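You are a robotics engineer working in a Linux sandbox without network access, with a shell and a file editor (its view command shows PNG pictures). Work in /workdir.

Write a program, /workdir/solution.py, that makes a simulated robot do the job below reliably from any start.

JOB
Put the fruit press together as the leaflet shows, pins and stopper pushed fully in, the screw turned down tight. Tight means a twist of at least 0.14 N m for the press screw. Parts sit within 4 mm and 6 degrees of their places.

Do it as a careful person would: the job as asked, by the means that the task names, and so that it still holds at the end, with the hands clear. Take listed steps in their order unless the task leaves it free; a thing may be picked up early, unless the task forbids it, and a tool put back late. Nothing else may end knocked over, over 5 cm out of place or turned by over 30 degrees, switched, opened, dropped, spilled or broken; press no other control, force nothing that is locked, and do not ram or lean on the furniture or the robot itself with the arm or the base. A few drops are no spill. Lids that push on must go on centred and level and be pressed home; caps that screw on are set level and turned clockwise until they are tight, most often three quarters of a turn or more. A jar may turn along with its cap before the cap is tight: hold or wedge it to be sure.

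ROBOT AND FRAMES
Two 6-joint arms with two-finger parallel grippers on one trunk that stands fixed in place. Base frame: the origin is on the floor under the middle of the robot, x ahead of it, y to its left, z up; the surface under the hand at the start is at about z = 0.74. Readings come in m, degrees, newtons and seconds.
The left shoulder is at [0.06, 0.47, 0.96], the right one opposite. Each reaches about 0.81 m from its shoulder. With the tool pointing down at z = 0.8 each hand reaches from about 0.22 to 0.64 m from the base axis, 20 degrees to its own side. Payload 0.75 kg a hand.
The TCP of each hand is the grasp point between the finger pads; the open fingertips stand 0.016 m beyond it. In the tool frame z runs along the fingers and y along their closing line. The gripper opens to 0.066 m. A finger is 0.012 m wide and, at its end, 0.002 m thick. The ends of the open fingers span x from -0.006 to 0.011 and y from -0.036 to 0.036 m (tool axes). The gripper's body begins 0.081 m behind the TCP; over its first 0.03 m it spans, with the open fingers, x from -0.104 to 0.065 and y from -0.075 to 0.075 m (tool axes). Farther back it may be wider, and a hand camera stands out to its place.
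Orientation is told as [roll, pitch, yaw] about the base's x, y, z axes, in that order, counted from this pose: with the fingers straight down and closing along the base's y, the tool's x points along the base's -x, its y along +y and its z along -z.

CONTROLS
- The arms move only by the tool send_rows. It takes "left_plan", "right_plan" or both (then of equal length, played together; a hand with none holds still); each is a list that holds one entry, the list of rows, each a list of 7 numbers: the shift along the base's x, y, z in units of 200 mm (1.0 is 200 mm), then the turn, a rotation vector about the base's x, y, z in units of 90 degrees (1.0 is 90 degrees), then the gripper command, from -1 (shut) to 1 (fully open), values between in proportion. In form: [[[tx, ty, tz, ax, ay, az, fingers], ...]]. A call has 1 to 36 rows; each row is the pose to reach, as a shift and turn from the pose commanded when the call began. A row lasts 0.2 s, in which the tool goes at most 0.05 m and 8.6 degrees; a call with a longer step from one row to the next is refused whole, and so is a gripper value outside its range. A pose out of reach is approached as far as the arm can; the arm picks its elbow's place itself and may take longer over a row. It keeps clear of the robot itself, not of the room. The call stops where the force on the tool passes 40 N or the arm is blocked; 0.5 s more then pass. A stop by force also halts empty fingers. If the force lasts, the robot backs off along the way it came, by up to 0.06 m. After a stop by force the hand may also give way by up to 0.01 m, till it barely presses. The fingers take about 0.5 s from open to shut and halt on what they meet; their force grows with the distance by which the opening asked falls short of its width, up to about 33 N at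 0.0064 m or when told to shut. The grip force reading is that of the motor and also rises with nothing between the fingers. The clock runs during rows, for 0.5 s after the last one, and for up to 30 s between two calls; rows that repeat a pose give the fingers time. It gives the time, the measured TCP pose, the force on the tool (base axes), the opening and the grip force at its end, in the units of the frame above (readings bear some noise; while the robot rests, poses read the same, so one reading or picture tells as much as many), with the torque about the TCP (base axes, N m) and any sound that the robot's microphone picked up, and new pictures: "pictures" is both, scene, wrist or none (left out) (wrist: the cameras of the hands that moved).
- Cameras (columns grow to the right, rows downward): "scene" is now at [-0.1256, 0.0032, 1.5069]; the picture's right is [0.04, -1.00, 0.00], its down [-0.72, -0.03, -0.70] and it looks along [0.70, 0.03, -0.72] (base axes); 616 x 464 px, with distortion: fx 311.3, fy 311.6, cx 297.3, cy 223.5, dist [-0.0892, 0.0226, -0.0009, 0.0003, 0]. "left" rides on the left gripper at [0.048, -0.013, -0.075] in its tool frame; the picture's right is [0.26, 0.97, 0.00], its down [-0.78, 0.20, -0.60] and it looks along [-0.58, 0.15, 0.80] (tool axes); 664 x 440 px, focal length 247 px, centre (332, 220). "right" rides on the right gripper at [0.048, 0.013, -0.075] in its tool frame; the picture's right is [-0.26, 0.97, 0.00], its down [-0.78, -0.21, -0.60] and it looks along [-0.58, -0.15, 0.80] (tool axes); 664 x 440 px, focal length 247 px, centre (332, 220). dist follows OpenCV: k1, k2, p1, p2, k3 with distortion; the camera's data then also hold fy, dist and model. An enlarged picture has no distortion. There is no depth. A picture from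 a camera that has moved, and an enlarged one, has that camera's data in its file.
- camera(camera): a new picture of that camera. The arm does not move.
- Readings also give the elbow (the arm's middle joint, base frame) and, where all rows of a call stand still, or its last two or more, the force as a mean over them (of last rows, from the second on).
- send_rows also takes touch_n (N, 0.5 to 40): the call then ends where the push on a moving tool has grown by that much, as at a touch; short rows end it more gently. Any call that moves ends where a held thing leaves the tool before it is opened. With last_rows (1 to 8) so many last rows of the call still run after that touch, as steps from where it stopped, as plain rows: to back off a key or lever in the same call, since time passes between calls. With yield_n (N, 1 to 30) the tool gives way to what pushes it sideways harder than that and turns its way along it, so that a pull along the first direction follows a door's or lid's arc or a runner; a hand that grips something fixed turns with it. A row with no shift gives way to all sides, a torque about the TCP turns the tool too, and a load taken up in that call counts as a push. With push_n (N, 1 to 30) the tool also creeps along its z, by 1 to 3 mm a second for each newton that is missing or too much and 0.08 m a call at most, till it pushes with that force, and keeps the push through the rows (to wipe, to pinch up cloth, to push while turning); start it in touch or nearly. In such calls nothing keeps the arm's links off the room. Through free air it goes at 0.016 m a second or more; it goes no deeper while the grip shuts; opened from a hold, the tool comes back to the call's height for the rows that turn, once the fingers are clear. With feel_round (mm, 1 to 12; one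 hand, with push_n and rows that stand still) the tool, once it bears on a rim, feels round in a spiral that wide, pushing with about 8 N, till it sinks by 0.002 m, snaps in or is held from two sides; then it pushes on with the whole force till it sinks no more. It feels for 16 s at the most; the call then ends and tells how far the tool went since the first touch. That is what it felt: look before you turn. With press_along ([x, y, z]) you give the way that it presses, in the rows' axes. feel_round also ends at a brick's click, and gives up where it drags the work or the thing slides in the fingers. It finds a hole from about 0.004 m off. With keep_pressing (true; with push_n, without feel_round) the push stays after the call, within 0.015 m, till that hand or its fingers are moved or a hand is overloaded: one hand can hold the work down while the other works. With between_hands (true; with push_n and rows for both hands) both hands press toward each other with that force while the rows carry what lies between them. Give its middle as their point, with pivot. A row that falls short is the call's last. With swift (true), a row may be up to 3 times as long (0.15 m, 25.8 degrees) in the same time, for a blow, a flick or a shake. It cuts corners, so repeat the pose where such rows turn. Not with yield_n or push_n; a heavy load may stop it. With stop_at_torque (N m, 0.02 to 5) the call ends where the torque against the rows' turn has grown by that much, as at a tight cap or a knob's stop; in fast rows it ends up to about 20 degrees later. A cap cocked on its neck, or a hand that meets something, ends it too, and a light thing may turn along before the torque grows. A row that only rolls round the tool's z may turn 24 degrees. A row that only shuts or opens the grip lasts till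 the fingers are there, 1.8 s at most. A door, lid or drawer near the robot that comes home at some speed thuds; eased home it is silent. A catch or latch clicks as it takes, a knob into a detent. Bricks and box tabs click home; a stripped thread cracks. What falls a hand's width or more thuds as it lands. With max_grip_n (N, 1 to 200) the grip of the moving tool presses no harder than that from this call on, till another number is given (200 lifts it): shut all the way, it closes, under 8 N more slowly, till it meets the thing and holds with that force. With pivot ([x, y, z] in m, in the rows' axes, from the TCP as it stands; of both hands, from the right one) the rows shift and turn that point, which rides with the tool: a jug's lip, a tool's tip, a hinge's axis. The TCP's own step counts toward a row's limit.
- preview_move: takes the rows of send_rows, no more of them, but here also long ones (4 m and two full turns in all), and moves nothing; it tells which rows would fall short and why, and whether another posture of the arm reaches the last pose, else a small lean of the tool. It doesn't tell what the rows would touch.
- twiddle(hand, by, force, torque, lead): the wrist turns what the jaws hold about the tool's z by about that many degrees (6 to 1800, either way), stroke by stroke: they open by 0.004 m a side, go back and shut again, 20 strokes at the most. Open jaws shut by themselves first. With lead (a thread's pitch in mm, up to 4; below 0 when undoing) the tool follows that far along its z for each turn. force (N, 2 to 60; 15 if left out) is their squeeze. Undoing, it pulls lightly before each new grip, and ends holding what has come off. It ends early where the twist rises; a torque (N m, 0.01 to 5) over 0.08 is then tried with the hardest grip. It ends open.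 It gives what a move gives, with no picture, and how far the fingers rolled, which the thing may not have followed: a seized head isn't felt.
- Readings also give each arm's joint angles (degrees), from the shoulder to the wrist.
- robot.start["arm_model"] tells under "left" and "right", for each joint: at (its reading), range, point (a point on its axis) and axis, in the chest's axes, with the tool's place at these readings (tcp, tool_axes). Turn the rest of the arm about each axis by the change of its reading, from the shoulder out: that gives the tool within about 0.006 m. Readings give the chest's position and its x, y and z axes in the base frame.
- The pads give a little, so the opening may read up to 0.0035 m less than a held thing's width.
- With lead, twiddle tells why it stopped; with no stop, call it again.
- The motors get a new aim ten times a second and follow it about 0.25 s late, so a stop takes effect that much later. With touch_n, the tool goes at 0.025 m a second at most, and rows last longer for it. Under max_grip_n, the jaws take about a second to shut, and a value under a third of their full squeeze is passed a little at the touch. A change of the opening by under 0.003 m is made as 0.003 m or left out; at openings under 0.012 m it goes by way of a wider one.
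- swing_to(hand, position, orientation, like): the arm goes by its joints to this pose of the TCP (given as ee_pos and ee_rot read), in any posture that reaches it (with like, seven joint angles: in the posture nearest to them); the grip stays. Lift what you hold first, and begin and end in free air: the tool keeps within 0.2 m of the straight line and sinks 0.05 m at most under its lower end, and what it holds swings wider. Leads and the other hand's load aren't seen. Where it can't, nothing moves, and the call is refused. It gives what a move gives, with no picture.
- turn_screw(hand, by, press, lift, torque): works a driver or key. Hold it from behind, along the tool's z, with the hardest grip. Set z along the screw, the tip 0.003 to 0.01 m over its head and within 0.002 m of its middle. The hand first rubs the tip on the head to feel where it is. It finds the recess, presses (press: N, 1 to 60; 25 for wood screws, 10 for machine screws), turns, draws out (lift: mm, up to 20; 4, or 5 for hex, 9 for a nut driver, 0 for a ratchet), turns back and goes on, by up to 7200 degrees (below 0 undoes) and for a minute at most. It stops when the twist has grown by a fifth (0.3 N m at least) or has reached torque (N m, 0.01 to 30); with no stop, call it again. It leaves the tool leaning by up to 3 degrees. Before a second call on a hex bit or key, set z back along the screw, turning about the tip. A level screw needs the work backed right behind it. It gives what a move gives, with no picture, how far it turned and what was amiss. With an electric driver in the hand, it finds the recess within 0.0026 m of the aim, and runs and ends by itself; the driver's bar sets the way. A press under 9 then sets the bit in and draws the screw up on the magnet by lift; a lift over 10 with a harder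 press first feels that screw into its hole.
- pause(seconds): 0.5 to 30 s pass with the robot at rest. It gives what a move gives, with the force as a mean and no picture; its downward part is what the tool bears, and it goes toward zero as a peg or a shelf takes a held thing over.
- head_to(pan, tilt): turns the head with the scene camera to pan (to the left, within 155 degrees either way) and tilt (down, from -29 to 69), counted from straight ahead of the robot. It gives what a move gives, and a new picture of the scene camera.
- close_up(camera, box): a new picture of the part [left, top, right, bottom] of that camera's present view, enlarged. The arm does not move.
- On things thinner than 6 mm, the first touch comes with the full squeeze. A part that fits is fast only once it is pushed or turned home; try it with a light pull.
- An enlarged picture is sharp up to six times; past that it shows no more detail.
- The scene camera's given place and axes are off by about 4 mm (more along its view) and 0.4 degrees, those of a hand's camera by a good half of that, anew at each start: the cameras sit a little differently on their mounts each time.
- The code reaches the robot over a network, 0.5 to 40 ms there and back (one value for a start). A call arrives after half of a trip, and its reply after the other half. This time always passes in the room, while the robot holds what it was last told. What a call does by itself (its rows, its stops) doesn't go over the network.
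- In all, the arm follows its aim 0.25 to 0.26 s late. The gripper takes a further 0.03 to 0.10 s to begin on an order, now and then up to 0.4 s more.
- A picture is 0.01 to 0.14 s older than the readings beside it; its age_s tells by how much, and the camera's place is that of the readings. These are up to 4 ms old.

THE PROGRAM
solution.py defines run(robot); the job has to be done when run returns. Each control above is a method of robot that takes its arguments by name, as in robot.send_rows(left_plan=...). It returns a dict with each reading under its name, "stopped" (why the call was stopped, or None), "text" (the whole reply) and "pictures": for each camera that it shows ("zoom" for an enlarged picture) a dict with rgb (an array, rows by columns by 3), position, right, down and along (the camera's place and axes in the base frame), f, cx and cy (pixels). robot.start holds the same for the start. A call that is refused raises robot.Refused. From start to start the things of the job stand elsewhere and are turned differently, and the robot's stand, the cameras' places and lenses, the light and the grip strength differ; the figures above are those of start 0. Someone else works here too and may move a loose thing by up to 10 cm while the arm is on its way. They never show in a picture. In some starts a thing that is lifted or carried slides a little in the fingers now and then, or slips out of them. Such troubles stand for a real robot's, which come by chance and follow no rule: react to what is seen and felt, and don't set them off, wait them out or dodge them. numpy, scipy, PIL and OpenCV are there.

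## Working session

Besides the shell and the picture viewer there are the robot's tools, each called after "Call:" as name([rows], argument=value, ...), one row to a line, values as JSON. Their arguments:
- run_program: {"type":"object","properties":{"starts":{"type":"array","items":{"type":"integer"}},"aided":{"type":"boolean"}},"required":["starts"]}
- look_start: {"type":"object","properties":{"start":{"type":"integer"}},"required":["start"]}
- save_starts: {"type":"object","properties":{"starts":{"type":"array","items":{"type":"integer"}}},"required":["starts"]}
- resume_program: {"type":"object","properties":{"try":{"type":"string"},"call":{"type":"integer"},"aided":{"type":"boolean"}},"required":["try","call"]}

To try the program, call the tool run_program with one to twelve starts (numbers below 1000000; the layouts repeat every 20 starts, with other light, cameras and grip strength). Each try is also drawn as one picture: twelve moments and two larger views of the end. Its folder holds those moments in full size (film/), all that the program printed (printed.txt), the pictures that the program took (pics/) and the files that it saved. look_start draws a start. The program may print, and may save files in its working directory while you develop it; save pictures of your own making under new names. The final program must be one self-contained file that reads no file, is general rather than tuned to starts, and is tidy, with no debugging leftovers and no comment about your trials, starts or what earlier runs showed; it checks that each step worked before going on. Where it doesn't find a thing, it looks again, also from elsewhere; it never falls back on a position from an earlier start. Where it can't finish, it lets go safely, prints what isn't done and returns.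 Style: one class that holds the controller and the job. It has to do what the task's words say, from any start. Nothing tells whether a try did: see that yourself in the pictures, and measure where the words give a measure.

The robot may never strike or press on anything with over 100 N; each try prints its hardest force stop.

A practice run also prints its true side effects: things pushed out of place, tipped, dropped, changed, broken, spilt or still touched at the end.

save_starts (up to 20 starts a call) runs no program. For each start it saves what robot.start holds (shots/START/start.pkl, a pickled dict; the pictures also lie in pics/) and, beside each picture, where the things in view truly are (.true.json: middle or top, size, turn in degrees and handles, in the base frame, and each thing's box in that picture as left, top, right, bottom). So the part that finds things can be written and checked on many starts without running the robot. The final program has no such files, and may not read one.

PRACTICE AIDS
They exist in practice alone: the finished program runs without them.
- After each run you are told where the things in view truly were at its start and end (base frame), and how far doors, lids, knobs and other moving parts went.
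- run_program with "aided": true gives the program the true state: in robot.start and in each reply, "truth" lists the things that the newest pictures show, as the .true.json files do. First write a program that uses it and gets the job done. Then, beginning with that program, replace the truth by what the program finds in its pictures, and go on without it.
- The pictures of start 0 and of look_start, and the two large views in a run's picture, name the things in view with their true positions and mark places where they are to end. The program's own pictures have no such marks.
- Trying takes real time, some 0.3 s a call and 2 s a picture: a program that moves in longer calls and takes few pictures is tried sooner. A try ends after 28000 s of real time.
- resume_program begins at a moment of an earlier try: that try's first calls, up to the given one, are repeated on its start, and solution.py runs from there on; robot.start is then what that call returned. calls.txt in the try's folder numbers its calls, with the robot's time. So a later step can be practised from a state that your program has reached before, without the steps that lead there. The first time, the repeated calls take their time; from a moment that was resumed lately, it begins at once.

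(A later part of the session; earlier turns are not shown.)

```bash
cd /workdir && cat src/d_motion.py; cat harness.py; cat tmp/sol_dropA.py tmp/sol_dropB.py tmp/sol_full.py
```

```text
    # ------------------------------------------------------------ where the hands truly are

    def error_terms(self, hand, joints):
        """The twists that make up the way from the tool's reading to its true pose; the last six are local."""
        arm = links(hand, joints)
        per_joint = jacobian(arm)
        return np.c_[2 * per_joint, 0.6 * per_joint * joint_play(arm)[0], spread(1.2, 0.8, arm.tool[:3, :3]),
                     spread(1.5, 0.4), spread(1.0, 0.2)]

    def note(self, reply):
        """Bring the model of the robot up to these readings."""
        for hand, arm in self.arms.items():
            axes = Rotation.from_euler('xyz', reply[f'{hand}_ee_rot'], degrees=True).as_matrix() @ FINGERS_DOWN
            read = pose_of(reply[f'{hand}_ee_pos'], axes)
            joints = np.delete(reply[f'{hand}_joint angles'], 2) * JOINT_SIGNS[hand]
            per_joint = jacobian(links(hand, joints)) * np.repeat([1 / MM, 300], 3)[:, None]
            miss = twist_between(links(hand, joints).tool, read) * np.repeat([1 / MM, 300], 3)
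            joints = joints + np.linalg.solve(per_joint.T @ per_joint + 4 * np.eye(6), per_joint.T @ miss)
            if arm.joints is not None:
                fade = np.r_[np.ones(24), np.full(6, np.exp(-abs(joints - arm.joints).max() / 20))]
                arm.error, arm.doubt = fade * arm.error, np.outer(fade, fade) * arm.doubt + np.diag(1 - fade ** 2)
            arm.read, arm.joints, arm.width = read, joints, reply[f'{hand}_gripper_width']
            arm.force = np.array(reply[f'{hand}_ft_force'])
            self.put(hand, twisted(read, self.error_terms(hand, joints) @ arm.error))
            frames = links(hand, joints)
            self.pose[f'{hand} upper arm'], self.pose[f'{hand} forearm'] = frames.upper, frames.fore
            for finger in (1, -1):
                self.pose[f'{hand} finger {finger}'] = self.pose[hand] @ at(y=finger * arm.width / 2 / MM)
        return reply

    def hand_spread(self, hand):
        """The twists by which the hand's true pose is uncertain."""
        arm = self.arms[hand]
        terms, floor = self.error_terms(hand, arm.joints), spread(1.2, 0.3)
        return np.linalg.cholesky(1.5 * terms @ arm.doubt @ terms.T + floor @ floor.T)

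    def learn(self, hand, result):
        """Take the pose that a fit has found for the hand into the model of its error."""
        arm = self.arms[hand]
        terms = self.error_terms(hand, arm.joints)
        arm.doubt[24:, 24:] += 0.5 * np.eye(6)
        gain = arm.doubt @ terms.T @ np.linalg.inv(terms @ arm.doubt @ terms.T + result.doubt[hand])
        arm.error = arm.error + gain @ (twist_between(arm.read, self.pose[hand]) - terms @ arm.error)
        arm.doubt = arm.doubt - gain @ terms @ arm.doubt
        left = twist_between(arm.read, self.pose[hand]) - terms @ arm.error
        arm.error[24:] += np.linalg.solve(terms[:, 24:], left)

    def locate_hand(self, hand, views, free=()):
        """Fit a hand, and the free bodies, to these views, and learn from it if it matches them."""
        result = self.fit(views, {hand: self.hand_spread(hand), **dict(free)})
        if result.overall > 0.45:
            self.learn(hand, result)
        return result

    def joints_for(self, hand, pose):
        """The joint readings at which the tool truly has this pose; None if it is out of reach."""
        joints = solve_arm(hand, pose)
        if joints is None:
            joints = solve_arm(hand, shifted(pose, 0.015 * unit(SHOULDER[hand] - pose[:3, 3]) + 0.015 * UP))
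        for _ in range(2):
            if joints is not None:
                joints = solve_arm(hand, twisted(pose, -self.error_terms(hand, joints) @ self.arms[hand].error))
        return joints

    # ------------------------------------------------------------ keeping clear

    def obstacles(self, hand, ignore=()):
        own = self.family(hand) + [f'{hand} upper arm', f'{hand} forearm', *ignore]
        return self.solids([name for name in self.shape if name not in own])

    def hull(self, hand, width, loaded=False):
        """Points on the hand at this opening, and on its load, in the tool frame."""
        points = [self.shape[hand].skin]
        points += [self.shape[f'{hand} finger {finger}'].skin + (0, finger * width / 2, 0) for finger in (1, -1)]
        if loaded and self.arms[hand].holds:
            points += [carry(inverse(self.pose[hand]) @ self.pose[name], self.shape[name].skin)
                       for name in self.family(self.arms[hand].holds)]
        return np.concatenate(points)

    def room(self, points, obstacles, enough=0.03):
        """The least distance of these points from the obstacles and the table."""
        frames, sizes = obstacles
        extent = np.einsum('mij,mj->mi', abs(frames[:, :3, :3]), sizes[:, :3]) + enough
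        low, high = frames[:, :3, 3] - extent, frames[:, :3, 3] + extent
        near = ((low < points.max(axis=0)) & (high > points.min(axis=0))).all(axis=1)
        least = min(enough, points[:, 2].min() - TABLE)
        close = ((points[:, None] > low[near]) & (points[:, None] < high[near])).all(axis=2)
        if close.any():
            near[near] = close.any(axis=0)
            least = min(least, distances(points[close.any(axis=1)], frames[near], sizes[near]).min())
        return least

    def arm_room(self, hand, joints, hull, obstacles):
        arm = links(hand, joints)
        tool = twisted(arm.tool, self.error_terms(hand, joints) @ self.arms[hand].error)
        forearm = np.linspace(arm.pivots[2], arm.pivots[3], 12)
        return min(self.room(carry(tool, hull), obstacles), self.room(forearm, obstacles, 0.07) - 0.04)

    def route(self, hand, goal):
        """Joint angles along a free way from where the arm is to the goal, with as wide a berth as can be had."""
        arm, obstacles = self.arms[hand], self.obstacles(hand)
        hull = self.hull(hand, arm.width, loaded=True)
        ends = [(links(hand, joints).tool, self.arm_room(hand, joints, hull, obstacles))
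                for joints in (arm.joints, goal)]
        known = {}

        def length(start, end):
            return abs((end - start) * (2, 2, 1.5, 1, 1, 0.6)).max()

        def berth(start, end):
            """The least room along a stretch; near the ends of the way, less than elsewhere will do."""
            key = start.tobytes() + end.tobytes()
            if key not in known:
                known[key] = 0.03
                for joints in np.linspace(start, end, int(length(start, end) / 2.5) + 2):
                    tool, room = links(hand, joints).tool, self.arm_room(hand, joints, hull, obstacles)
                    due = min(least - 0.002 + 0.15 * gap(pose, tool)[0] * MM for pose, least in ends)
                    if room < due:
                        known[key] = min(known[key], room * max(1, 0.012 / max(due, 0.002)))
                    if known[key] < 0.005:
                        break
            return known[key]

        def above(joints):
            tool, stops = links(hand, joints).tool, [joints]
            for height in (0.04, 0.09, 0.15, 0.25):
                inward = unit(SHOULDER[hand] - tool[:3, 3])
                higher = [solve_arm(hand, shifted(tool, height * UP + back * inward)) for back in (0, 0.03, 0.07)]
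                stops += [stop for stop in higher
                          if stop is not None and stop[2] > 29 and stop[4] > 12 and length(joints, stop) < 90][:1]
                stops.append(joints + (0, -90 * height, 0, 0, 0, 0))
            return stops

        def anywhere(joints):
            stop = joints + self.random.normal(0, 1, 6) * (12, 12, 14, 10, 15, 10) + (0, -14, 4, 0, 0, 0)
            return np.clip(stop, (-90, -60, 29, -165, 15, -165), (90, 62, 140, 165, 118, 165))

        ways = [[arm.joints, first, last, goal] for first in above(arm.joints) for last in above(goal)]
        ways.sort(key=lambda way: sum(map(length, way, way[1:])))
        ways += [[arm.joints, anywhere(arm.joints), anywhere(goal), goal] for _ in range(150)]
        for wanted, count in ((0.022, 81), (0.012, None), (0.005, None)):
            for way in ways[:count]:
                if all(berth(way[k], way[k + 1]) >= wanted for k in (0, 2, 1)):
                    return [stop for before, stop in zip(way, way[1:]) if stop is not before]
        raise RuntimeError(f'the {hand} arm has no free way')

    # ------------------------------------------------------------ moving

    def holding_joints(self, hand):
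        """The aim of the motors at which the arm stays where it is."""
        joints = self.arms[hand].joints
        return np.clip(joints - self.play(hand, joints)[0], *JOINT_RANGE)

    def ran(self, hand, reply, aim):
        """Take in the reply to a move toward this aim. Tells whether it ran to its end."""
        arm = self.arms[hand]
        self.note(reply)
        arm.aim, arm.post = aim, None
        if not reply['stopped'] and 'short by' not in reply['text']:
            return True
        arm.aim, arm.adrift = links(hand, self.holding_joints(hand)).tool, True
        if arm.holds and 'left the tool' in (reply['stopped'] or ''):
            name, arm.holds = arm.holds, None
            self.parent[name] = None
            self.put(name, self.grounded(name, self.pose[name]))
            self.lost.add(name)
            self.strayed.add(name)
            raise RuntimeError(f'the {name} has slipped out of the fingers')
        return False

    def swing(self, hand, joints):
        """Give the motors these joint angles outright. Only after this is their aim known exactly."""
        pose = links(hand, joints).tool
        angles = Rotation.from_matrix(pose[:3, :3] @ FINGERS_DOWN).as_euler('xyz', degrees=True)
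        reply = self.robot.swing_to(hand=hand, position=pose[:3, 3].tolist(), orientation=angles.tolist(),
                                    like=np.insert(joints * JOINT_SIGNS[hand], 2, 0).tolist())
        self.arms[hand].adrift = not self.ran(hand, reply, pose)

    def send(self, hand, aims):
        """Give the motors these joint angles, one a row. Tells whether all rows ran."""
        arm, poses = self.arms[hand], []
        for joints in aims:
            pose = links(hand, np.clip(joints, *JOINT_RANGE)).tool
            start = poses[-1] if poses else arm.aim
            count = int(max(np.divide(gap(start, pose), (140, 24)))) + 1
            poses += [twisted(start, twist_between(start, pose) * (k + 1) / count) for k in range(count)]
        while poses:
            count = next((k for k, pose in enumerate(poses[:36]) if gap(arm.aim, pose)[1] > 160), 36)
            batch, poses = poses[:count], poses[count:]
            twists = [twist_between(arm.aim, pose) / np.repeat([0.2, np.pi / 2], 3) for pose in batch]
            rows = [[*twist.tolist(), 2 * arm.grip / OPEN - 1] for twist in twists]
            if not self.ran(hand, self.robot.send_rows(**{f'{hand}_plan': [rows]}, swift=True), batch[-1]):
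                return False
        return True

    def play(self, hand, joints):
        """How far each joint comes to rest beyond its aim, and how far friction holds it back."""
        arm = self.arms[hand]
        sag, friction = joint_play(links(hand, joints), WEIGHTS.get(kind_of(arm.holds or ''), 0.0))
        return sag + arm.trim, friction

    def follow(self, hand, path, push=None):
        """Lead the joints along a path, leaning the aims against sag and friction, and then let them rest.

        A push, in newtons, builds up at the tool in the first steps. Without one the way is taken to be free.
        Tells whether the arm got through.
        """
        arm = self.arms[hand]
        aims, force = [], STILL if push is None else push
        for k, (before, joints) in enumerate(zip([arm.joints] + path, path)):
            frames = links(hand, joints)
            sag, friction = self.play(hand, joints)
            give = joint_give(frames, force * min(1, (k + 1) / min(3, len(path))), frames.tool[:3, 3])
            way = np.clip((joints - before + 0.05 * give) / 0.02, -1, 1)
            aims.append(joints - sag + give + friction * way)
        whole = self.send(hand, aims + aims[-1:] * 2 + [joints - sag])
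        if whole and push is None and len(path) > 2:
            miss = max(np.divide(gap(frames.tool, arm.read), (10, 3)))
            if miss > 1:
                arm.adrift, whole = True, miss < 2
            elif not arm.adrift:
                arm.trim = arm.trim + 0.1 * np.clip(arm.joints - joints, -0.6, 0.6)
        return whole

    def path_to(self, hand, pose, pace):
        """Joint angles, a row apart, along a free way to a pose."""
        path, start, goal = [], self.arms[hand].joints, self.joints_for(hand, pose)
        if goal is None:
            raise RuntimeError(f'the {hand} hand cannot reach its goal')
        for joints in self.route(hand, goal):
            count = int(abs((joints - start) / (3.2, 3, 3.5, 7, 6.5, 10)).max() / pace) + 3
            share = (1 - np.cos(np.linspace(0, np.pi, count + 1)[1:])) / 4 + np.linspace(0, 0.5, count + 1)[1:]
            path += list(start + share[:, None] * (joints - start))
            start = joints
        return path

    def travel(self, hand, pose):
        """Go to a pose by a free way. The joints' friction alone can stop a quick move; it then goes on slowly."""
        for pace in (1, 0.5, 0.3):
            if self.arms[hand].adrift:
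                with suppress(self.robot.Refused):
                    self.swing(hand, self.holding_joints(hand))
            if self.follow(hand, self.path_to(hand, pose, pace)):
                return
        raise RuntimeError(f'the {hand} arm was stopped on its way')

    def trace(self, hand, poses, push=None):
        """Lead the tool through poses that lie close together, as near to each as the arm gets."""
        path = [self.arms[hand].joints]
        for pose in poses:
            inward = unit(SHOULDER[hand] - pose[:3, 3])
            options = (self.joints_for(hand, shifted(pose, back * inward)) for back in np.arange(0, 0.03, 0.001))
            path.append(next((joints for joints in options if joints is not None and joints[2] > min(21, path[-1][2])
                              and abs(joints - path[-1]).max() < 30), path[-1]))
        if not self.follow(hand, path[1:], push) and push is None:
            raise RuntimeError(f'the {hand} arm was stopped on its way')

    def glide(self, hand, pose, pace=0.008, push=None):
        """Move the tool in a straight line, by steps of at most the pace."""
        start = self.pose[hand]
        count = int(max(np.divide(gap(start, pose), (pace / MM, 3)))) + 1
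        self.trace(hand, [twisted(start, twist_between(start, pose) * (k + 1) / count) for k in range(count)], push)

    def settle(self, hand, name, goal, axis, slack, tries=8):
        """Bring the hand, or what it holds, to a goal: within the slack across the axis, and loosely along it.

        Every joint that moves stops a little off its mark, so as few are moved as will do.
        """
        arm = self.arms[hand]
        weights = np.diag(np.repeat([1 / slack, 1 / np.radians(1.0)], 3))
        weights[:3, :3] += np.outer(axis, axis) * (1 / 0.002 - 1 / slack)
        for _ in range(tries):
            miss = weights @ twist_between(self.pose[name], goal)
            if np.linalg.norm(miss) < 1:
                return True
            if max(np.divide(gap(self.pose[name], goal), (10, 5))) > 1:
                break
            frames = links(hand, arm.joints)
            effect = weights @ jacobian(frames, self.pose[name][:3, 3])
            scatter = 0.04 + 0.6 * MM * np.linalg.norm(np.linalg.pinv(jacobian(frames), 0.02)[:, :3], axis=1)
            options = []
            for chosen in list(product((0, 1), repeat=6))[1:]:
                part = effect * chosen
                step = np.linalg.solve(part.T @ part + 0.03 * np.eye(6), part.T @ miss)
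                left = ((miss - part @ step) ** 2).sum() + 0.3 * ((part * scatter) ** 2).sum()
                options.append((left + 0.03 * step @ step, step))
            self.follow(hand, [arm.joints + min(options, key=lambda option: option[0])[1]])
        return False

    def set_fingers(self, hand, width):
        arm = self.arms[hand]
        arm.grip = float(np.clip(width, 0, OPEN))
        self.ran(hand, self.robot.send_rows(**{f'{hand}_plan': [[[0] * 6 + [2 * arm.grip / OPEN - 1]] * 3]}), arm.aim)

    def park_pose(self, hand):
        """Where a hand is out of the way and has the table in view."""
        return pose_of([0.24, 0.56 * SIDE[hand], 1.12], tool_axes(-60 * SIDE[hand], 3))

    def is_parked(self, hand):
        return max(np.divide(gap(self.pose[hand], self.park_pose(hand)), (40, 15))) < 1

    def park(self, hand):
        """Take a hand out of the way. Shut fingers would block its camera's view."""
        arm = self.arms[hand]
        if not self.is_parked(hand):
            self.travel(hand, self.park_pose(hand))
        if not arm.holds and arm.grip < OPEN:
            self.set_fingers(hand, OPEN)

    def clear_view(self):
        for hand in SIDE:
            self.park(hand)

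    def wake(self, hand):
        """Raise the arm and take it out of the scene camera's way."""
        rise = max(0.0, 1.13 - self.arms[hand].read[2, 3]) / 0.2
        self.note(self.robot.send_rows(**{f'{hand}_plan': [[[0, 0, rise * k / 6, 0, 0, 0, 1] for k in range(1, 7)]]}))
        self.swing(hand, solve_arm(hand, self.park_pose(hand)))

"""practice harness: logs calls, draws fits, saves state"""
import sys,os,pickle,time,traceback
sys.path.insert(0,'/workdir')
import press
from press import *
from dv import overlay
from PIL import Image
np.set_printoptions(precision=2,suppress=True,linewidth=200)
S6=np.array([1e3]*3+[57.3]*3)
LIMIT=1400
class TimeUp(Exception): pass
class Rob:
    def __init__(s,r,n=0): s.r=r; s.n=n; s.start=r.start; s.Refused=r.Refused; s.last=r.start; s.truth={}; s.t0=time.process_time(); s.log=[]; s.moves=[]
    def __getattr__(s,k):
        f=getattr(s.r,k)
        def g(**kw):
            if time.process_time()-s.t0>LIMIT: raise TimeUp()
            r=f(**kw); s.n+=1
            if 'left_ee_pos' in r:
                s.last=r
                if r['stopped']: print('#',s.n,'STOP',r['stopped'])
                for l in r['text'].split('\n'):
                    if any(w in l for w in('sound','heard','click','thud','crack','short','slip')): print('#',s.n,l[:150])
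            if 'truth' in r: s.truth=r['truth']
            s.log.append((s.n,k,r.get('text')))
            return r
        return g
class Dev(PressBuilder):
    draw=True
    def fit(s,views,free,names=None,hunt=True):
        top=sys._getframe(1).f_code.co_name not in('search','review','match','watch') and not(sys._getframe(1).f_code.co_name=='sight' and len(free)==1)
        if top and s.draw: pre=pickle.dumps((s.pose,s.parent,free,names,hunt,[(v.camera,v.f,v.centre,v.n) for v in views]))
        r=PressBuilder.fit(s,views,free,names,hunt)
        if top and s.draw:
            os.makedirs('fits',exist_ok=True); s.k=getattr(s,'k',0)+1
            open(f'fits/{views[-1].n:04d}_{s.k}.pkl','wb').write(pre)
            for v in views: Image.fromarray(overlay(s,v,names)).save(f'fits/{v.n:04d}.jpg',quality=88)
        return r
    def review(s,views,name,guesses,*a):
        r=PressBuilder.review(s,views,name,guesses,*a)
        if s.draw:
            os.makedirs('fits',exist_ok=True)
            for v in views: Image.fromarray(overlay(s,v)).save(f'fits/{v.n:04d}.jpg',quality=88)
        return r
    def say(s,*w): print(s.robot.n,*[(x*S6).round(1) if isinstance(x,np.ndarray) and x.shape==(6,) else (round(x,3) if isinstance(x,float) else x) for x in w])
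    def follow(s,hand,path,*a,**k):
        arm=s.arms[hand]; q0=arm.joints; tr=arm.trim.copy(); r=PressBuilder.follow(s,hand,path,*a,**k)
        s.robot.moves.append(dict(n=s.robot.n,hand=hand,q0=q0,path=np.array(path),q=arm.joints,trim=tr,holds=arm.holds,free=(a[0] if a else k.get('push')) is None,force=arm.force)); return r
    def sight(s,hand,name,*a,**k):
        h0=s.pose[hand]; p0=s.pose[name]; s.views=[]
        ok=PressBuilder.sight(s,hand,name,*a,**k); r=s.last_sight
        if s.draw:
            for v in s.views: Image.fromarray(overlay(s,v)).save(f'fits/{v.n:04d}.jpg',quality=88)
        s.say('  sight',name,'all %.2f part %.2f/%d'%(r.overall,r.share[name],r.amount[name]),'hand',twist_between(h0,s.pose[hand]),'part',twist_between(p0,s.pose[name]),'w %.1f'%(s.arms[hand].width*1e3)); return ok
    def view_of(s,c,p):
        v=PressBuilder.view_of(s,c,p); v.n=s.robot.n; s.views=getattr(s,'views',[])[-3:]+[v]; return v
    def truth(s,name):
        """truth of the thing nearest to the model's, against the model (both relative to the base)"""
        T=s.robot.truth
        if isinstance(T,dict): T=T.get('things',[])
        if not T: return
        off=s.pose['base'][:3,3]-(.585,.05,.74); sk=SHAPES[kind_of(name)].skin
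        mid=carry(s.pose[name],((sk.min(0)+sk.max(0))/2)[None])[0]-off
        t=min(T,key=lambda t:np.linalg.norm(np.array(t['centre'])-mid))
        print('   TRUTH',name,t['name'],(np.array(t['centre'])*1e3).round(1),t['yaw'],t['tilt'],'model',(mid*1e3).round(1))
    def mark(s,tag):
        d={k:v for k,v in s.__dict__.items() if k not in('robot','views') and not callable(v)}
        pickle.dump((d,s.robot.n,s.robot.start),open(f'state_{s.robot.n}.pkl','wb')); print('== MARK',tag,s.robot.n,'t',s.robot.last['time_s'],'cpu %d'%(time.process_time()-s.robot.t0))
def fresh(robot): return Dev(Rob(robot))
def resume(robot,run,n):
    import glob
    d,n,start=pickle.load(open(glob.glob(f'/workdir/runs/{run:03d}_*/state_{n}.pkl')[0] if isinstance(run,int) else f'/workdir/runs/{run}/state_{n}.pkl','rb'))
    b=Dev.__new__(Dev); b.__dict__.update(d); b.robot=Rob(robot,n); b.robot.start=start
    for name in b.things(): b.shape[name]=SHAPES[kind_of(name)]
    for k,v in dict(tried=Counter(),lost=set(),strayed=set(),shaken=set(),ready=True,tight=False).items(): b.__dict__.setdefault(k,v)
    b.parent["leaflet"]="rack"
    b.add('trunk',SHAPES['trunk'],np.eye(4))
    if int(str(run)[:3])<42:
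        for n in ('pin 0','pin 1','stopper'):
            b.pose[n]=b.pose[n]@at(z=35)
            if not isinstance(b.done,list) and n in b.done: b.done[n].pose=b.done[n].pose@at(z=35)
    if isinstance(b.done,list): b.done={n:(b.places()[n] if n in b.places() else b.slots()[k]) for k,n in enumerate(b.done)}
    for n,p in b.places().items():
        if n not in b.done and b.shortfall(n,p)[1]<6 and abs(b.shortfall(n,p)[0])<6: b.done[n]=p
    for h,a in b.arms.items():
        for f in (1,-1): b.shape[f'{h} finger {f}']=finger_shape(f)
        b.shape[h]=hand_shape(SIDE[h]); b.shape[h+' upper arm']=SHAPES['upper arm']; b.shape[h+' forearm']=SHAPES['forearm']
        if h+' grip' not in b.pose: b.add(h+' grip',None,b.pose[h],h)
        a.__dict__.setdefault('adrift',False); a.__dict__.setdefault('post',None); a.__dict__.setdefault("way_back",UP); a.__dict__.setdefault('held_width',a.width)
        if a.trim.ndim>1: a.trim=a.trim[0]*.3
    return b
def finish(b): pickle.dump(b.robot.log,open('log.pkl','wb')); pickle.dump(b.robot.moves,open('moves.pkl','wb'))
class Dropper(Dev):
    """practice only: lets chosen parts fall while they are carried, to exercise the recovery"""
    fuse=None; to_drop=()
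    def take(s,name,plan):
        s.fuse=None
        PressBuilder.take(s,name,plan)
        if name in s.to_drop:
            s.to_drop.remove(name); s.fuse=int(s.rng.integers(1,17))
    def send(s,hand,aims):
        arm=s.arms[hand]
        if s.fuse is None or not arm.holds: return PressBuilder.send(s,hand,aims)
        k=min(s.fuse,max(len(aims)-8,1)); s.fuse=None
        PressBuilder.send(s,hand,aims[:k])
        name=arm.holds
        if not name: return False
        s.say('INJECT',name,'row',k,s.pose[name][:3,3])
        arm.holds=None; s.parent[name]=None; s.put(name,s.grounded(name,s.pose[name])); s.lost.add(name); s.strayed.add(name)
        s.set_fingers(hand,max(arm.width+0.008,0.0125))
        raise RuntimeError(f'the {name} has slipped out of the fingers')
def dropper(robot,names,skip=False):
    b=Dropper(Rob(robot)); b.rng=np.random.default_rng(int(time.time()*1e3)%10**6); b.to_drop=list(names(b.rng))
    if skip:
        press.STEPS=press.STEPS[2:]; b.set_staves=lambda:None; b.straighten=lambda:None
    return b
import sys; sys.path.insert(0,'/workdir')
from harness import *
def run(robot):
    out=sys.stdout; sys.stdout=open('out.txt','w',buffering=1)
    b=dropper(robot,lambda r:[f'stave {k}' for k in r.choice(8,4,replace=False)]+['wide hoop','narrow hoop'])
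    def assemble():
        b.set_staves()
        for name in STEPS[:2]:
            if name not in b.done: b.take_stock(); b.straighten(); b.bring(name,b.places()[name])
    b.assemble=assemble
    try: b.build()
    except Exception: traceback.print_exc(limit=-3,file=sys.stdout); b.mark('fail')
    finish(b); sys.stdout=out
import sys; sys.path.insert(0,'/workdir')
from harness import *
def run(robot):
    out=sys.stdout; sys.stdout=open('out.txt','w',buffering=1)
    b=dropper(robot,lambda r:['plunger','cap','pin 0','pin 1','screw','stopper'],True)
    b.tighten=lambda:setattr(b,'tight',True); b.stand_yoke_up=lambda:None
    press.ATTEMPTS=4
    try:
        for _ in range(4):
            b.build()
            left=[n for n in press.STEPS if n not in b.done]
            if not left or left[0]=='yoke' or b.lost or any(a.holds for a in b.arms.values()): break
            print('SKIP',left[0]); press.STEPS=tuple(n for n in press.STEPS if n!=left[0] and (n,left[0])!=('cap','plunger'))
    except Exception: traceback.print_exc(limit=-3,file=sys.stdout); b.mark('fail')
    finish(b); sys.stdout=out
import sys; sys.path.insert(0,'/workdir')
from harness import *
def run(robot):
    out=sys.stdout; sys.stdout=open('out.txt','w',buffering=1)
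    b=fresh(robot)
    try: b.build()
    except Exception: traceback.print_exc(limit=-3,file=sys.stdout); b.mark('fail')
    finish(b); sys.stdout=out
```

```bash
cd /workdir && sed -n 1,583p src/a_geometry.py | sed -n 230,583p
```

```text
        ticks = [np.linspace(-half, half, int(half / 0.007) + 2) for half in (x, y, z)]
        if is_round:
            angle = np.linspace(0, 2 * np.pi, int(x / 0.002) + 6, endpoint=False)
            skin.append(carry(pose, np.array([(x * np.cos(a), x * np.sin(a), h) for a in angle for h in ticks[2]])))
        else:
            grid = np.stack(np.meshgrid(*ticks), axis=-1).reshape(-1, 3)
            skin.append(carry(pose, grid[(abs(abs(grid) - (x, y, z)) < 1e-9).sum(axis=1) >= 2]))
        reach = (x + bore) / 2 / x if bore > 0 else 0.6
        star = np.array([(1, 0, 0.6), (-1, 0, 0.6), (0, 1, -0.6), (0, -1, -0.6)]) * (reach * x, reach * y, z)
        core.append(carry(pose, star))
    return Record(colour=colour, tint=tint or colour,
                  barrels=[(pose, data) for kind, pose, data in features if kind == 'barrel'],
                  points=np.concatenate([edge[0] for edge in edges] + [np.zeros((0, 3))]),
                  steps=np.concatenate([edge[1] for edge in edges] + [np.zeros((0, 3))]),
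                  frames=np.array([pose for pose, _ in solids]), sizes=np.array([size for _, size in solids]),
                  skin=np.concatenate(skin), core=np.concatenate(core[:tinted]))


PLATFORM, SLOT_FLOOR, SOCKET_TOP, SOCKET_FLOOR = 36.1, 24.1, 74, 24
STAVE_RADIUS, STAVE_SHOULDER, STAVE_TOP = 60.8, 87.8, 115
CAP_TOP, BAR_HEIGHT, FINGERTIP = 179, 98, np.array([3.6, 0, 15.3])
LEAD, CRANK, TIGHTENING_FORCE = 0.008, 0.04, 10
SPOUT = at(-152.9, 0, 32.2, pitch=90)
PIN_HOLES = [at(-12.5, y, 60.4, pitch=90) for y in (-98, 98)]
POCKETS = [at(x, y, 4) for x in (-30, 30) for y in (96, 32, -32, -96)]
HOLDERS = {f'stave {k}': ('rack', pocket) for k, pocket in enumerate(POCKETS)}
HOLDERS |= {'yoke': ('stand', at(z=4)), 'screw': ('block', at(z=4))}
HOLDERS |= {name: ('cradle', at(14.4, y, 21, pitch=90)) for name, y in (('pin 0', 42), ('pin 1', 0), ('stopper', -42))}
STEPS = ('wide hoop', 'narrow hoop', 'plunger', 'cap', 'yoke', 'pin 0', 'pin 1', 'screw')
PARTS = (*(f'stave {k}' for k in range(8)), *STEPS, 'stopper')
ATTEMPTS = 10


def base_shape():
    parts = tube(126.7, 0, 44.1, 120.6) + ring(126.7, 44.1) + ring(120.6, 44.1) + tube(121, 0, 22)
    parts += tube(76.9, 22, PLATFORM, 68.5) + tube(53.2, 22, PLATFORM) + ring(76.9, PLATFORM)
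    slot = lines([(x, y, PLATFORM) for x, y in ((65.4, -20.15), (53.25, -20.15), (53.25, 20.15), (65.4, 20.15))])
    for k in range(8):
        parts += placed(at(yaw=22.5 + 45 * k), slot + ring(68.5, PLATFORM, 15))
    for y, hole in zip((-98, 98), PIN_HOLES):
        parts += placed(at(y=y), box(12.5, 14.9, 30, SOCKET_TOP) + frame(7.7, 10.8, SOCKET_TOP))
        parts += placed(hole, ring(4.6, 0))
    parts += placed(SPOUT, rod(10.4, 0, 24) + ring(10.4, 0) + ring(7.6, 0))
    foot = lines([(130, -11.6, 5.2), (146.1, -11.6, 5.2), (146.1, 11.6, 5.2), (130, 11.6, 5.2)])
    for k in range(4):
        parts += placed(at(yaw=45 + 90 * k), foot + block((126, 146), (-11.6, 11.6), (0, 5.2)))
    return shape('red', parts)


def stave_shape():
    """A stave stands on its origin; x is the way that its round face looks."""
    parts = []
    for radius, low, high in ((67.6, 0, STAVE_SHOULDER), (62.5, STAVE_SHOULDER, STAVE_TOP)):
        side = np.sqrt(radius ** 2 - 19.4 ** 2)
        outline = [(side, -19.4), (54, -19.4), (54, 19.4), (side, 19.4)]
        parts += block((54, side), (-19.4, 19.4), (low, high)) + block((side, radius - 0.7), (-10, 10), (low, high))
        for x, y in outline:
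            parts += lines([(x, y, low), (x, y, high)])
        parts += ring(radius, high, 16)
        if low == 0:
            parts += lines([(x, y, 0) for x, y in outline]) + ring(radius, 0, 16)
        else:
            parts += lines([(x, y, high) for x, y in outline])
    return shape('warm', placed(at(-STAVE_RADIUS), parts))


def hoop_shape(colour, outer, inner, height):
    rims = ring(outer, height) + ring(inner, height) + ring(outer, 0) + ring(inner, 0)
    return shape(colour, tube(outer, 0, height, inner) + barrel(outer, 0, height) + rims)


def yoke_shape():
    """The yoke stands on its origin, its legs on the x axis."""
    half = placed(at(98), box(9.7, 6.95, 0, 182)[:1] + frame(9.7, 6.95, 0))
    half += block((18, 80), (-6.95, 6.95), (200.6, 222.2))
    half += placed(at(87.5, 0, 201.4, pitch=45), block((-17, 17), (-6.95, 6.95), (-11, 11)))
    for y in (-6.95, 6.95):
        half += lines([(107.7, y, 0), (107.7, y, 202.1), (82.2, y, 222.2), (19, y, 222.2)])
        half += lines([(88.3, y, 0), (88.3, y, 180.7), (72.2, y, 200.6), (19, y, 200.6)])
    nut = rod(18, 198.7, 224.6) + ring(18, 198.7) + ring(18, 224.6) + ring(10, 224.6)
    return shape('red', half + placed(at(yaw=180), half) + nut)


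def screw_shape():
    """The screw stands on its tip, its bar along the y axis."""
    hub = rod(15, 86, 107) + ring(15, 86) + ring(15, 107) + ring(12, 110)
    arm = placed(at(z=98, roll=90), rod(5.9, 15, 50) + tube(8.3, 50, 63) + barrel(8.6, 54.5, 57.5))
    return shape('any', hub + rod(7.6, 0, 86) + arm + placed(at(yaw=180), arm), 'red', 1)


def peg(shank):
    """A pin or the stopper: its origin is the middle of its shank, z the way that it is pushed."""
    return rod(9, -33, -12) + ring(7, -35) + ring(9, -33) + ring(9, -12) + rod(shank, -12, 12)


def cradle_shape():
    """Each pin has a saddle for its head and a notched post for its shank."""
    parts = box(27.2, 64.6, 0, 5.2)
    for y, notch in ((42, 4.5), (0, 4.5), (-42, 6.5)):
        parts += block((-20.5, 2), (y - 7, y + 7), (5, 12))
        parts += block((7.5, 14.5), (y - notch, y + notch), (5, 21.5 - notch))
        for side in (1, -1):
            parts += block((7.5, 14.5), sorted((y + side * notch, y + side * (notch + 4))), (5, 21))
    return shape('warm', parts)


def finger_shape(side):
    """A finger in the tool frame of a shut gripper."""
    def edge(*corners):
        return lines([(x, side * y, z) for x, y, z in corners])

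    parts = edge((8, -0.1, 15.2), (-0.9, -0.1, 15.3), (-24.1, 6.3, -49.3))
    parts += edge((8.9, 2.8, 14.7), (16.1, 17.5, -20.5))
    for x, y, z in (((-3, 9), (0, 4), (8, 15.5)), ((-7, 11), (1, 8), (-3, 8)), ((-12, 14), (2, 14), (-17, -3)),
                    ((-18, 18), (3, 22), (-34, -17)), ((-25, 28), (5, 38), (-81, -34))):
        parts += block(x, sorted(side * value for value in y), z)
    form = shape('any', parts)
    blade = [(x, side * y, 15.5 - back) for back in (0, 3, 6, 10, 14, 19, 25, 32, 40, 48, 56)
             for x in np.linspace(-1.5 - 0.36 * back, 9 + 0.2 * back, 3 + back // 18)
             for y in np.linspace(0.05 * back, 2.8 + 0.42 * back, 2 + back // 24)]
    form.skin = np.r_[np.array(blade) * MM, form.skin[form.skin[:, 2] < -0.04]]
    return form


def hand_shape(side):
    parts = block((-28, 28), (-75, 75), (-108, -81)) + block((-28, 28), (-32, 32), (-215, -108))
    parts += block((-104, -58), (-23, 23), (-128, -81)) + block((-58, -28), (-20, 20), (-135, -105))
    parts += block((43, 66), sorted((-3 * side, -27 * side)), (-97, -73))
    return shape('any', parts)


SHAPES = {
    'base': base_shape(),
    'rack': shape('warm', box(47.8, 127.9, 0, 15.6)),
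    'leaflet': shape('any', placed(at(130, pitch=30), block((0, 100), (-220, 330), (0, 300)))),
    'stand': shape('warm', box(121.7, 19.9, 0, 45.8)),
    'block': shape('warm', box(21.8, 21.8, 0, 46.1) + ring(8.5, 46.1)),
    'cradle': cradle_shape(),
    'stave': stave_shape(),
    'wide hoop': hoop_shape('any', 72.3, 69.6, 26),
    'narrow hoop': hoop_shape('any', 67.9, 64.9, 16),
    'plunger': shape('warm', rod(52.1, 1, 14.1) + ring(52.1, 14.1) + ring(50.1, 16.1) + ring(52.1, 1)
                     + rod(15, 14.1, 133) + ring(15, 133) + ring(13, 135)),
    'cap': shape('warm', rod(19.6, 0, 20) + ring(19.6, 20) + ring(19.6, 0) + ring(16.2, 0), 'brass'),
    'yoke': yoke_shape(),
    'screw': screw_shape(),
    'pin': shape('any', peg(3.85), 'brass', 1),
    'stopper': shape('warm', peg(5.9)),
    'trunk': shape('any', block((-100, 175), (-600, 600), (740, 845))),
    'upper arm': shape('any', block((-25, 70), (-30, 30), (0, 330))),
    'forearm': shape('any', block((-20, 320), (-32, 32), (-28, 28))),
}


def grasps(width, opening, place, headings, tilts, bother=0.0, reach=0, rolls=(0, 180)):
    """Poses of the tool on a part; the place lies so far beyond the tool's point, toward the fingertips."""
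    return [Record(pose=pose_of(np.array(place) * MM, tool_axes(heading, tilt, roll)) @ at(-reach / 3, 0, -reach),
                   width=width * MM, opening=opening * MM, bother=bother + 0.3 * (roll == 180))
            for heading in headings for tilt in tilts for roll in rolls]


SLANTS = range(10, 71, 10)
GRASPS = {
    'stave': grasps(8.5, 26, (-2.5, 0, 108), (90, -90), SLANTS)
    + grasps(8.5, 26, (-2.5, 0, 112), (90, -90), SLANTS, 0.5)
    + grasps(38.8, 52, (-4, 0, 104), (0,), range(40, 81, 10), 0.2)
    + grasps(38.8, 52, (-4, 0, 107), (0,), range(40, 81, 10), 0.5, 5)
    + grasps(38.8, 52, (-2.5, 0, 108.5), (0,), range(40, 71, 10), 1, 12)
    + grasps(38.8, 52, (-2.5, 0, 109), (0,), range(40, 71, 10), 1.5, 15),
    'wide hoop': grasps(2.7, 26, (71, 0, 22), (90, -90), SLANTS[:4], reach=10),
    'narrow hoop': grasps(3, 26, (66.4, 0, 12.5), (90, -90), SLANTS[:4], reach=10),
    'plunger': grasps(30, 56, (0, 0, 124), (0,), SLANTS),
    'cap': grasps(39.2, 60, (0, 0, 13), (0,), SLANTS, reach=7),
    'yoke': grasps(25.9, 52, (0, 0, 211.6), range(45, 136, 10), (90,), rolls=(90, -90)),
    'screw': grasps(30, 54, (0, 0, 97), (80, 90, 100), range(50, 91, 10))
    + grasps(15.2, 36, (0, 0, 64), range(-40, 41, 10), range(65, 91, 5), 0.5, 5),
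    'pin': grasps(18, 38, (0, 0, -24), (0,), range(150, 59, -10), reach=7)
    + grasps(18, 38, (0, 0, -24), (0,), range(150, 59, -10), 0.5, 11),
}
GRASPS['stopper'] = GRASPS['pin']
RESCUES = {
    'stave': sum((grasps(38.8, 56, (x, 0, z), (heading,), range(40, 141, 10), 2 + (76 - z) / 20, reach)
                  for heading, x in ((0, -1.4), (180, -2.4)) for reach in (9, 12) for z in (76, 48, 20)), [])
    + grasps(13.6, 32, (0, 0, 72), (90, -90), range(40, 141, 10), 2, 0),
    'plunger': grasps(30, 54, (0, 0, 105), (0,), range(40, 141, 10), 2, 6),
    'cap': grasps(39.2, 60, (0, 0, 8), (0,), range(80, 171, 10), 2, 9),
    'screw': grasps(15.2, 36, (0, 0, 64), range(-60, 61, 15), range(70, 131, 10), 2, 9),
    'pin': grasps(18, 38, (0, 0, -24), (0,), (170, 50, 40), 2, 11)
    + grasps(18, 26, (0, 0, -24), (0,), range(50, 131, 20), 2, 11),
}
RESCUES['stopper'] = RESCUES['pin']
TURNS = {kind: range(0, 360, 15) for kind in GRASPS} | {'stave': (0,), 'yoke': (0, 180), 'screw': (0, 180)}
WEIGHTS = {'stave': 0.3, 'wide hoop': 1.2, 'narrow hoop': 0.7, 'plunger': 1.0, 'yoke': 3.4, 'screw': 1.2}
LOOSENESS = {'pin': ((0.7, 0.7, 1.5), (3, 3, 0)), 'stopper': ((0.7, 0.7, 1.5), (3, 3, 0)),
             'stave': ((0.8, 0.6, 0.5), (0.8, 3, 1)), 'yoke': ((0.8, 0.8, 0.7), (1, 0.3, 0.3)),
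             'screw': ((1, 1, 1.5), (1, 1, 8)), 'plunger': ((1.3, 1.3, 0.5), (0.4, 0.4, 0))}


def rested(kind, pose):
    """A part turned as in this pose, with its middle over the origin and its lowest point level with it."""
    skin = carry(pose, SHAPES[kind].skin)
    return shifted(pose, -np.r_[skin[:, :2].mean(axis=0), skin[:, 2].min()])


def stances(kind, pitches, spins=(0,)):
    """Poses of a part that is tipped by these angles toward every side."""
    return [rested(kind, at(yaw=yaw, pitch=pitch) @ at(yaw=spin)) for pitch, spin in product(pitches, spins)
            for yaw in (range(0, 360, 15) if pitch % 180 else (0,))]


def twins(kind, pose):
    """The poses in which a part looks much the same, turned over about its middle; a pin about that of its head."""
    skin = SHAPES[kind].skin
    middle = SHAPES[kind].frames[0] if kind == 'pin' else pose_of((skin.min(axis=0) + skin.max(axis=0)) / 2, np.eye(3))
    yaws = (0, 180) if kind == 'stave' else (0,)
    pitches = (0, 180) if kind in ('stave', 'cap', 'pin', 'stopper') else (0,)
    return [pose @ middle @ at(yaw=yaw, pitch=pitch) @ inverse(middle) for yaw, pitch in product(yaws, pitches)]


def postures(kind, pose):
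    """The poses that a part may take without leaving what it stands in."""
    if kind == 'screw':
        return [pose @ at(yaw=yaw) for yaw in range(0, 180, 15)]
    return [pose @ at(pitch=lean) for lean in ((0, 8, -8) if kind == 'stave' else (0,))]


FACING = [at(yaw=yaw) for yaw in range(-40, 41, 10)]
STEADY = {'stave': stances('stave', (90,), (0, 180)), 'plunger': stances('plunger', (0, 107)),
          'cap': stances('cap', (0, 180, 90)), 'yoke': stances('yoke', (87,), (90, -90)),
          'screw': stances('screw', (94,), (0, 180)),
          'pin': stances('pin', (90,)), 'stopper': stances('stopper', (90,)),
          'wide hoop': stances('wide hoop', (0,)), 'narrow hoop': stances('narrow hoop', (0,))}
PROPPED = {'stave': stances('stave', (10, 40, 70, 110, 140, 170), (0, 180))
           + stances('stave', (65, 90, 115), (90, -90)),
           'plunger': stances('plunger', (20, 45, 70, 90, 125)), 'cap': stances('cap', (30, 60, 120, 150)),
           'yoke': stances('yoke', (15, 40, 65, 110), (90, 60, 120)),
           'screw': stances('screw', (20, 45, 70, 94, 120), (0, 45, 90, 135)),
           'pin': stances('pin', (0, 45, 70, 110, 135)), 'stopper': stances('stopper', (0, 45, 70, 110, 135)),
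           'wide hoop': stances('wide hoop', (15, 35, 60, 90)), 'narrow hoop': stances('narrow hoop', (15, 35, 60, 90))}


def seat(pose, depth, least, play, axis=-UP, lead=0, most=None, turns=None, snug='', tries=6):
    """A place for a part, and how it goes in along the axis, in millimetres.

    Depths count from the mouth, where the part begins to have so little play: that of the place, and the least and
    most for letting go. Before the mouth it may have to be led in over some way. The fingers may brush things of
    the snug kind.
    """
    most = min(depth, least + 12) if most is None else most
    return Record(pose=pose, axis=axis, depth=depth * MM, least=least * MM, most=most * MM, play=play * MM,
                  lead=lead * MM, turns=turns, snug=snug, tries=tries)


def squared(meant, tool):
    """How a part moves as the fingers of this tool shut on it, when the grasp was meant to have that pose."""
    middle = tool[:3, 1] * ((tool[:3, 3] - meant[:3, 3]) @ tool[:3, 1])
    return twisted(meant, np.r_[middle, np.cross(meant[:3, 1], tool[:3, 1])]) @ inverse(meant)


def cheapest(options):
    return min(options, key=lambda option: option.cost, default=Record(cost=np.inf))


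def kind_of(name):
    return name.rstrip(' 0123456789')


def distances(points, frames, sizes):
    """The distance of each point from each solid, below zero within it."""
    local = abs(np.einsum('nmi,mij->nmj', points[:, None] - frames[:, :3, 3], frames[:, :3, :3], optimize=True))
    over = local - sizes[:, :3]
    radius, is_round = np.hypot(local[..., 0], local[..., 1]), sizes[:, 4] > 0
    over[..., 0] = np.where(is_round, np.maximum(radius - sizes[:, 0], sizes[:, 3] - radius), over[..., 0])
    over[..., 1] = np.where(is_round, -1, over[..., 1])
    return np.linalg.norm(np.maximum(over, 0), axis=2) + np.minimum(over.max(axis=2), 0)


def crossings(points, eye, frames, sizes):
    """Which line from a point to the eye runs through which solid, and at what share of the way it comes out."""
    rays = eye - points
    way = rays / np.linalg.norm(rays, axis=1)[:, None]
    centres = frames[:, :3, 3] - eye
    ray, solid = np.nonzero((centres ** 2).sum(axis=1) - (way @ centres.T) ** 2 < (sizes[:, :3] ** 2).sum(axis=1))
    start = np.einsum('ni,nij->nj', points[ray] - frames[solid, :3, 3], frames[solid, :3, :3])
    step = np.einsum('ni,nij->nj', rays[ray], frames[solid, :3, :3]) + 1e-12
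    size = sizes[solid] - np.array([1, 1, 1, -1, 0]) * 0.3 * MM
    walls = np.array([(-size[:, :3] - start) / step, (size[:, :3] - start) / step])
    enter, leave = np.maximum(walls.min(axis=0).max(axis=1), 0), np.minimum(walls.max(axis=0).min(axis=1), 1)
    pace = (step[:, :2] ** 2).sum(axis=1)
    nearest = -(start[:, :2] * step[:, :2]).sum(axis=1) / pace
    miss = ((start[:, :2] + nearest[:, None] * step[:, :2]) ** 2).sum(axis=1)
    outer, inner = (np.sqrt(np.maximum(np.maximum(radius, 0) ** 2 - miss, 0) / pace) for radius in size[:, [0, 3]].T)
    enter = np.where(size[:, 4] > 0, np.maximum(enter, nearest - outer), enter)
    leave = np.where(size[:, 4] > 0, np.minimum(leave, nearest + outer), leave)
    through = (leave > enter) & ((enter < nearest - inner) | (leave > nearest + inner))
    return ray[through], solid[through], leave[through]


def hidden(points, eye, frames, sizes):
    """Which points a solid hides from the eye."""
    return np.isin(np.arange(len(points)), crossings(points, eye, frames, sizes)[0])


# ---------------------------------------------------------------- pictures

def colour_masks(rgb):
    """Where a picture is red, where it has the warm colour of wood or brass, and where that of brass alone."""
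    red, green, blue = np.log(cv2.blur(rgb, (3, 3)) + 6.0).transpose(2, 0, 1)
    redness, yellowness = red - green, green - blue
    return {'any': np.ones(red.shape, bool), 'red': (redness > 0.62) & (yellowness < 0.45),
            'warm': (redness + yellowness > 0.25) & (yellowness > 0.16) & (redness < 0.3 + yellowness),
            'brass': (redness > -0.1) & (yellowness > 0.45 + 0.6 * redness)}


def edge_distances(rgb, gate):
    """For eight directions, the distance of each pixel from an edge of that direction within the gate."""
    smooth = cv2.GaussianBlur(16 * np.sqrt(rgb.astype(np.float32)), (0, 0), 1.0)
    across, down = (cv2.Sobel(smooth, -1, *order) for order in ((1, 0), (0, 1)))
    best = (across ** 2 + down ** 2).argmax(axis=2)[..., None]
    across, down = (np.take_along_axis(slope, best, 2)[..., 0] for slope in (across, down))
    edges = cv2.Canny((4 * across).astype(np.int16), (4 * down).astype(np.int16), 45, 80, L2gradient=True)
    rows, columns = np.nonzero((edges > 0) & gate)
    direction = np.arctan2(down[rows, columns], across[rows, columns]) * 8 / np.pi
    maps = []
    for k in range(8):
        free = np.ones(edges.shape, np.uint8)
        chosen = abs(wrapped(direction - k, 8)) < 0.9
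        free[rows[chosen], columns[chosen]] = 0
        maps.append(np.minimum(cv2.distanceTransform(free, cv2.DIST_L2, 3), 99))
    return np.array(maps)


def pixels(image, where):
    """The values of an image at the nearest pixels."""
    column, row = (np.clip(where[..., k] + 0.5, 0, image.shape[1 - k] - 1).astype(int) for k in (0, 1))
    return image[row, column]


def nearest_edges(image, gate, where, normals, radius):
    """How far along each normal the likeliest edge lies, and how strong it is."""
    offsets = np.arange(-radius - 1, radius + 1.01, 0.5)
    scan = where[:, None] + offsets[:, None] * normals[:, None]
    profile = 0
    for aside in (-1.5, 0, 1.5):
        line = (scan + aside * normals[:, None, ::-1] * (1, -1)).astype(np.float32)
        profile = profile + cv2.remap(image, line[..., 0], line[..., 1], cv2.INTER_LINEAR) / 3
    slope = np.linalg.norm(profile[:, 2:] - profile[:, :-2], axis=2)
    before, middle, after = slope[:, :-2], slope[:, 1:-1], slope[:, 2:]
    peaks = (middle >= before) & (middle > after) & (middle > 2.5) & pixels(gate, scan[:, 2:-2])
    merit = peaks * np.sqrt(np.minimum(middle, 30)) * np.exp(-1.4 * (offsets[2:-2] / radius) ** 2)
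    best = np.arange(len(where)), merit.argmax(axis=1)
    fine = 0.25 * (before - after)[best] / np.minimum((before - 2 * middle + after)[best], -1e-6)
    return offsets[2:-2][best[1]] + np.clip(fine, -0.3, 0.3), middle[best] * peaks[best]
```

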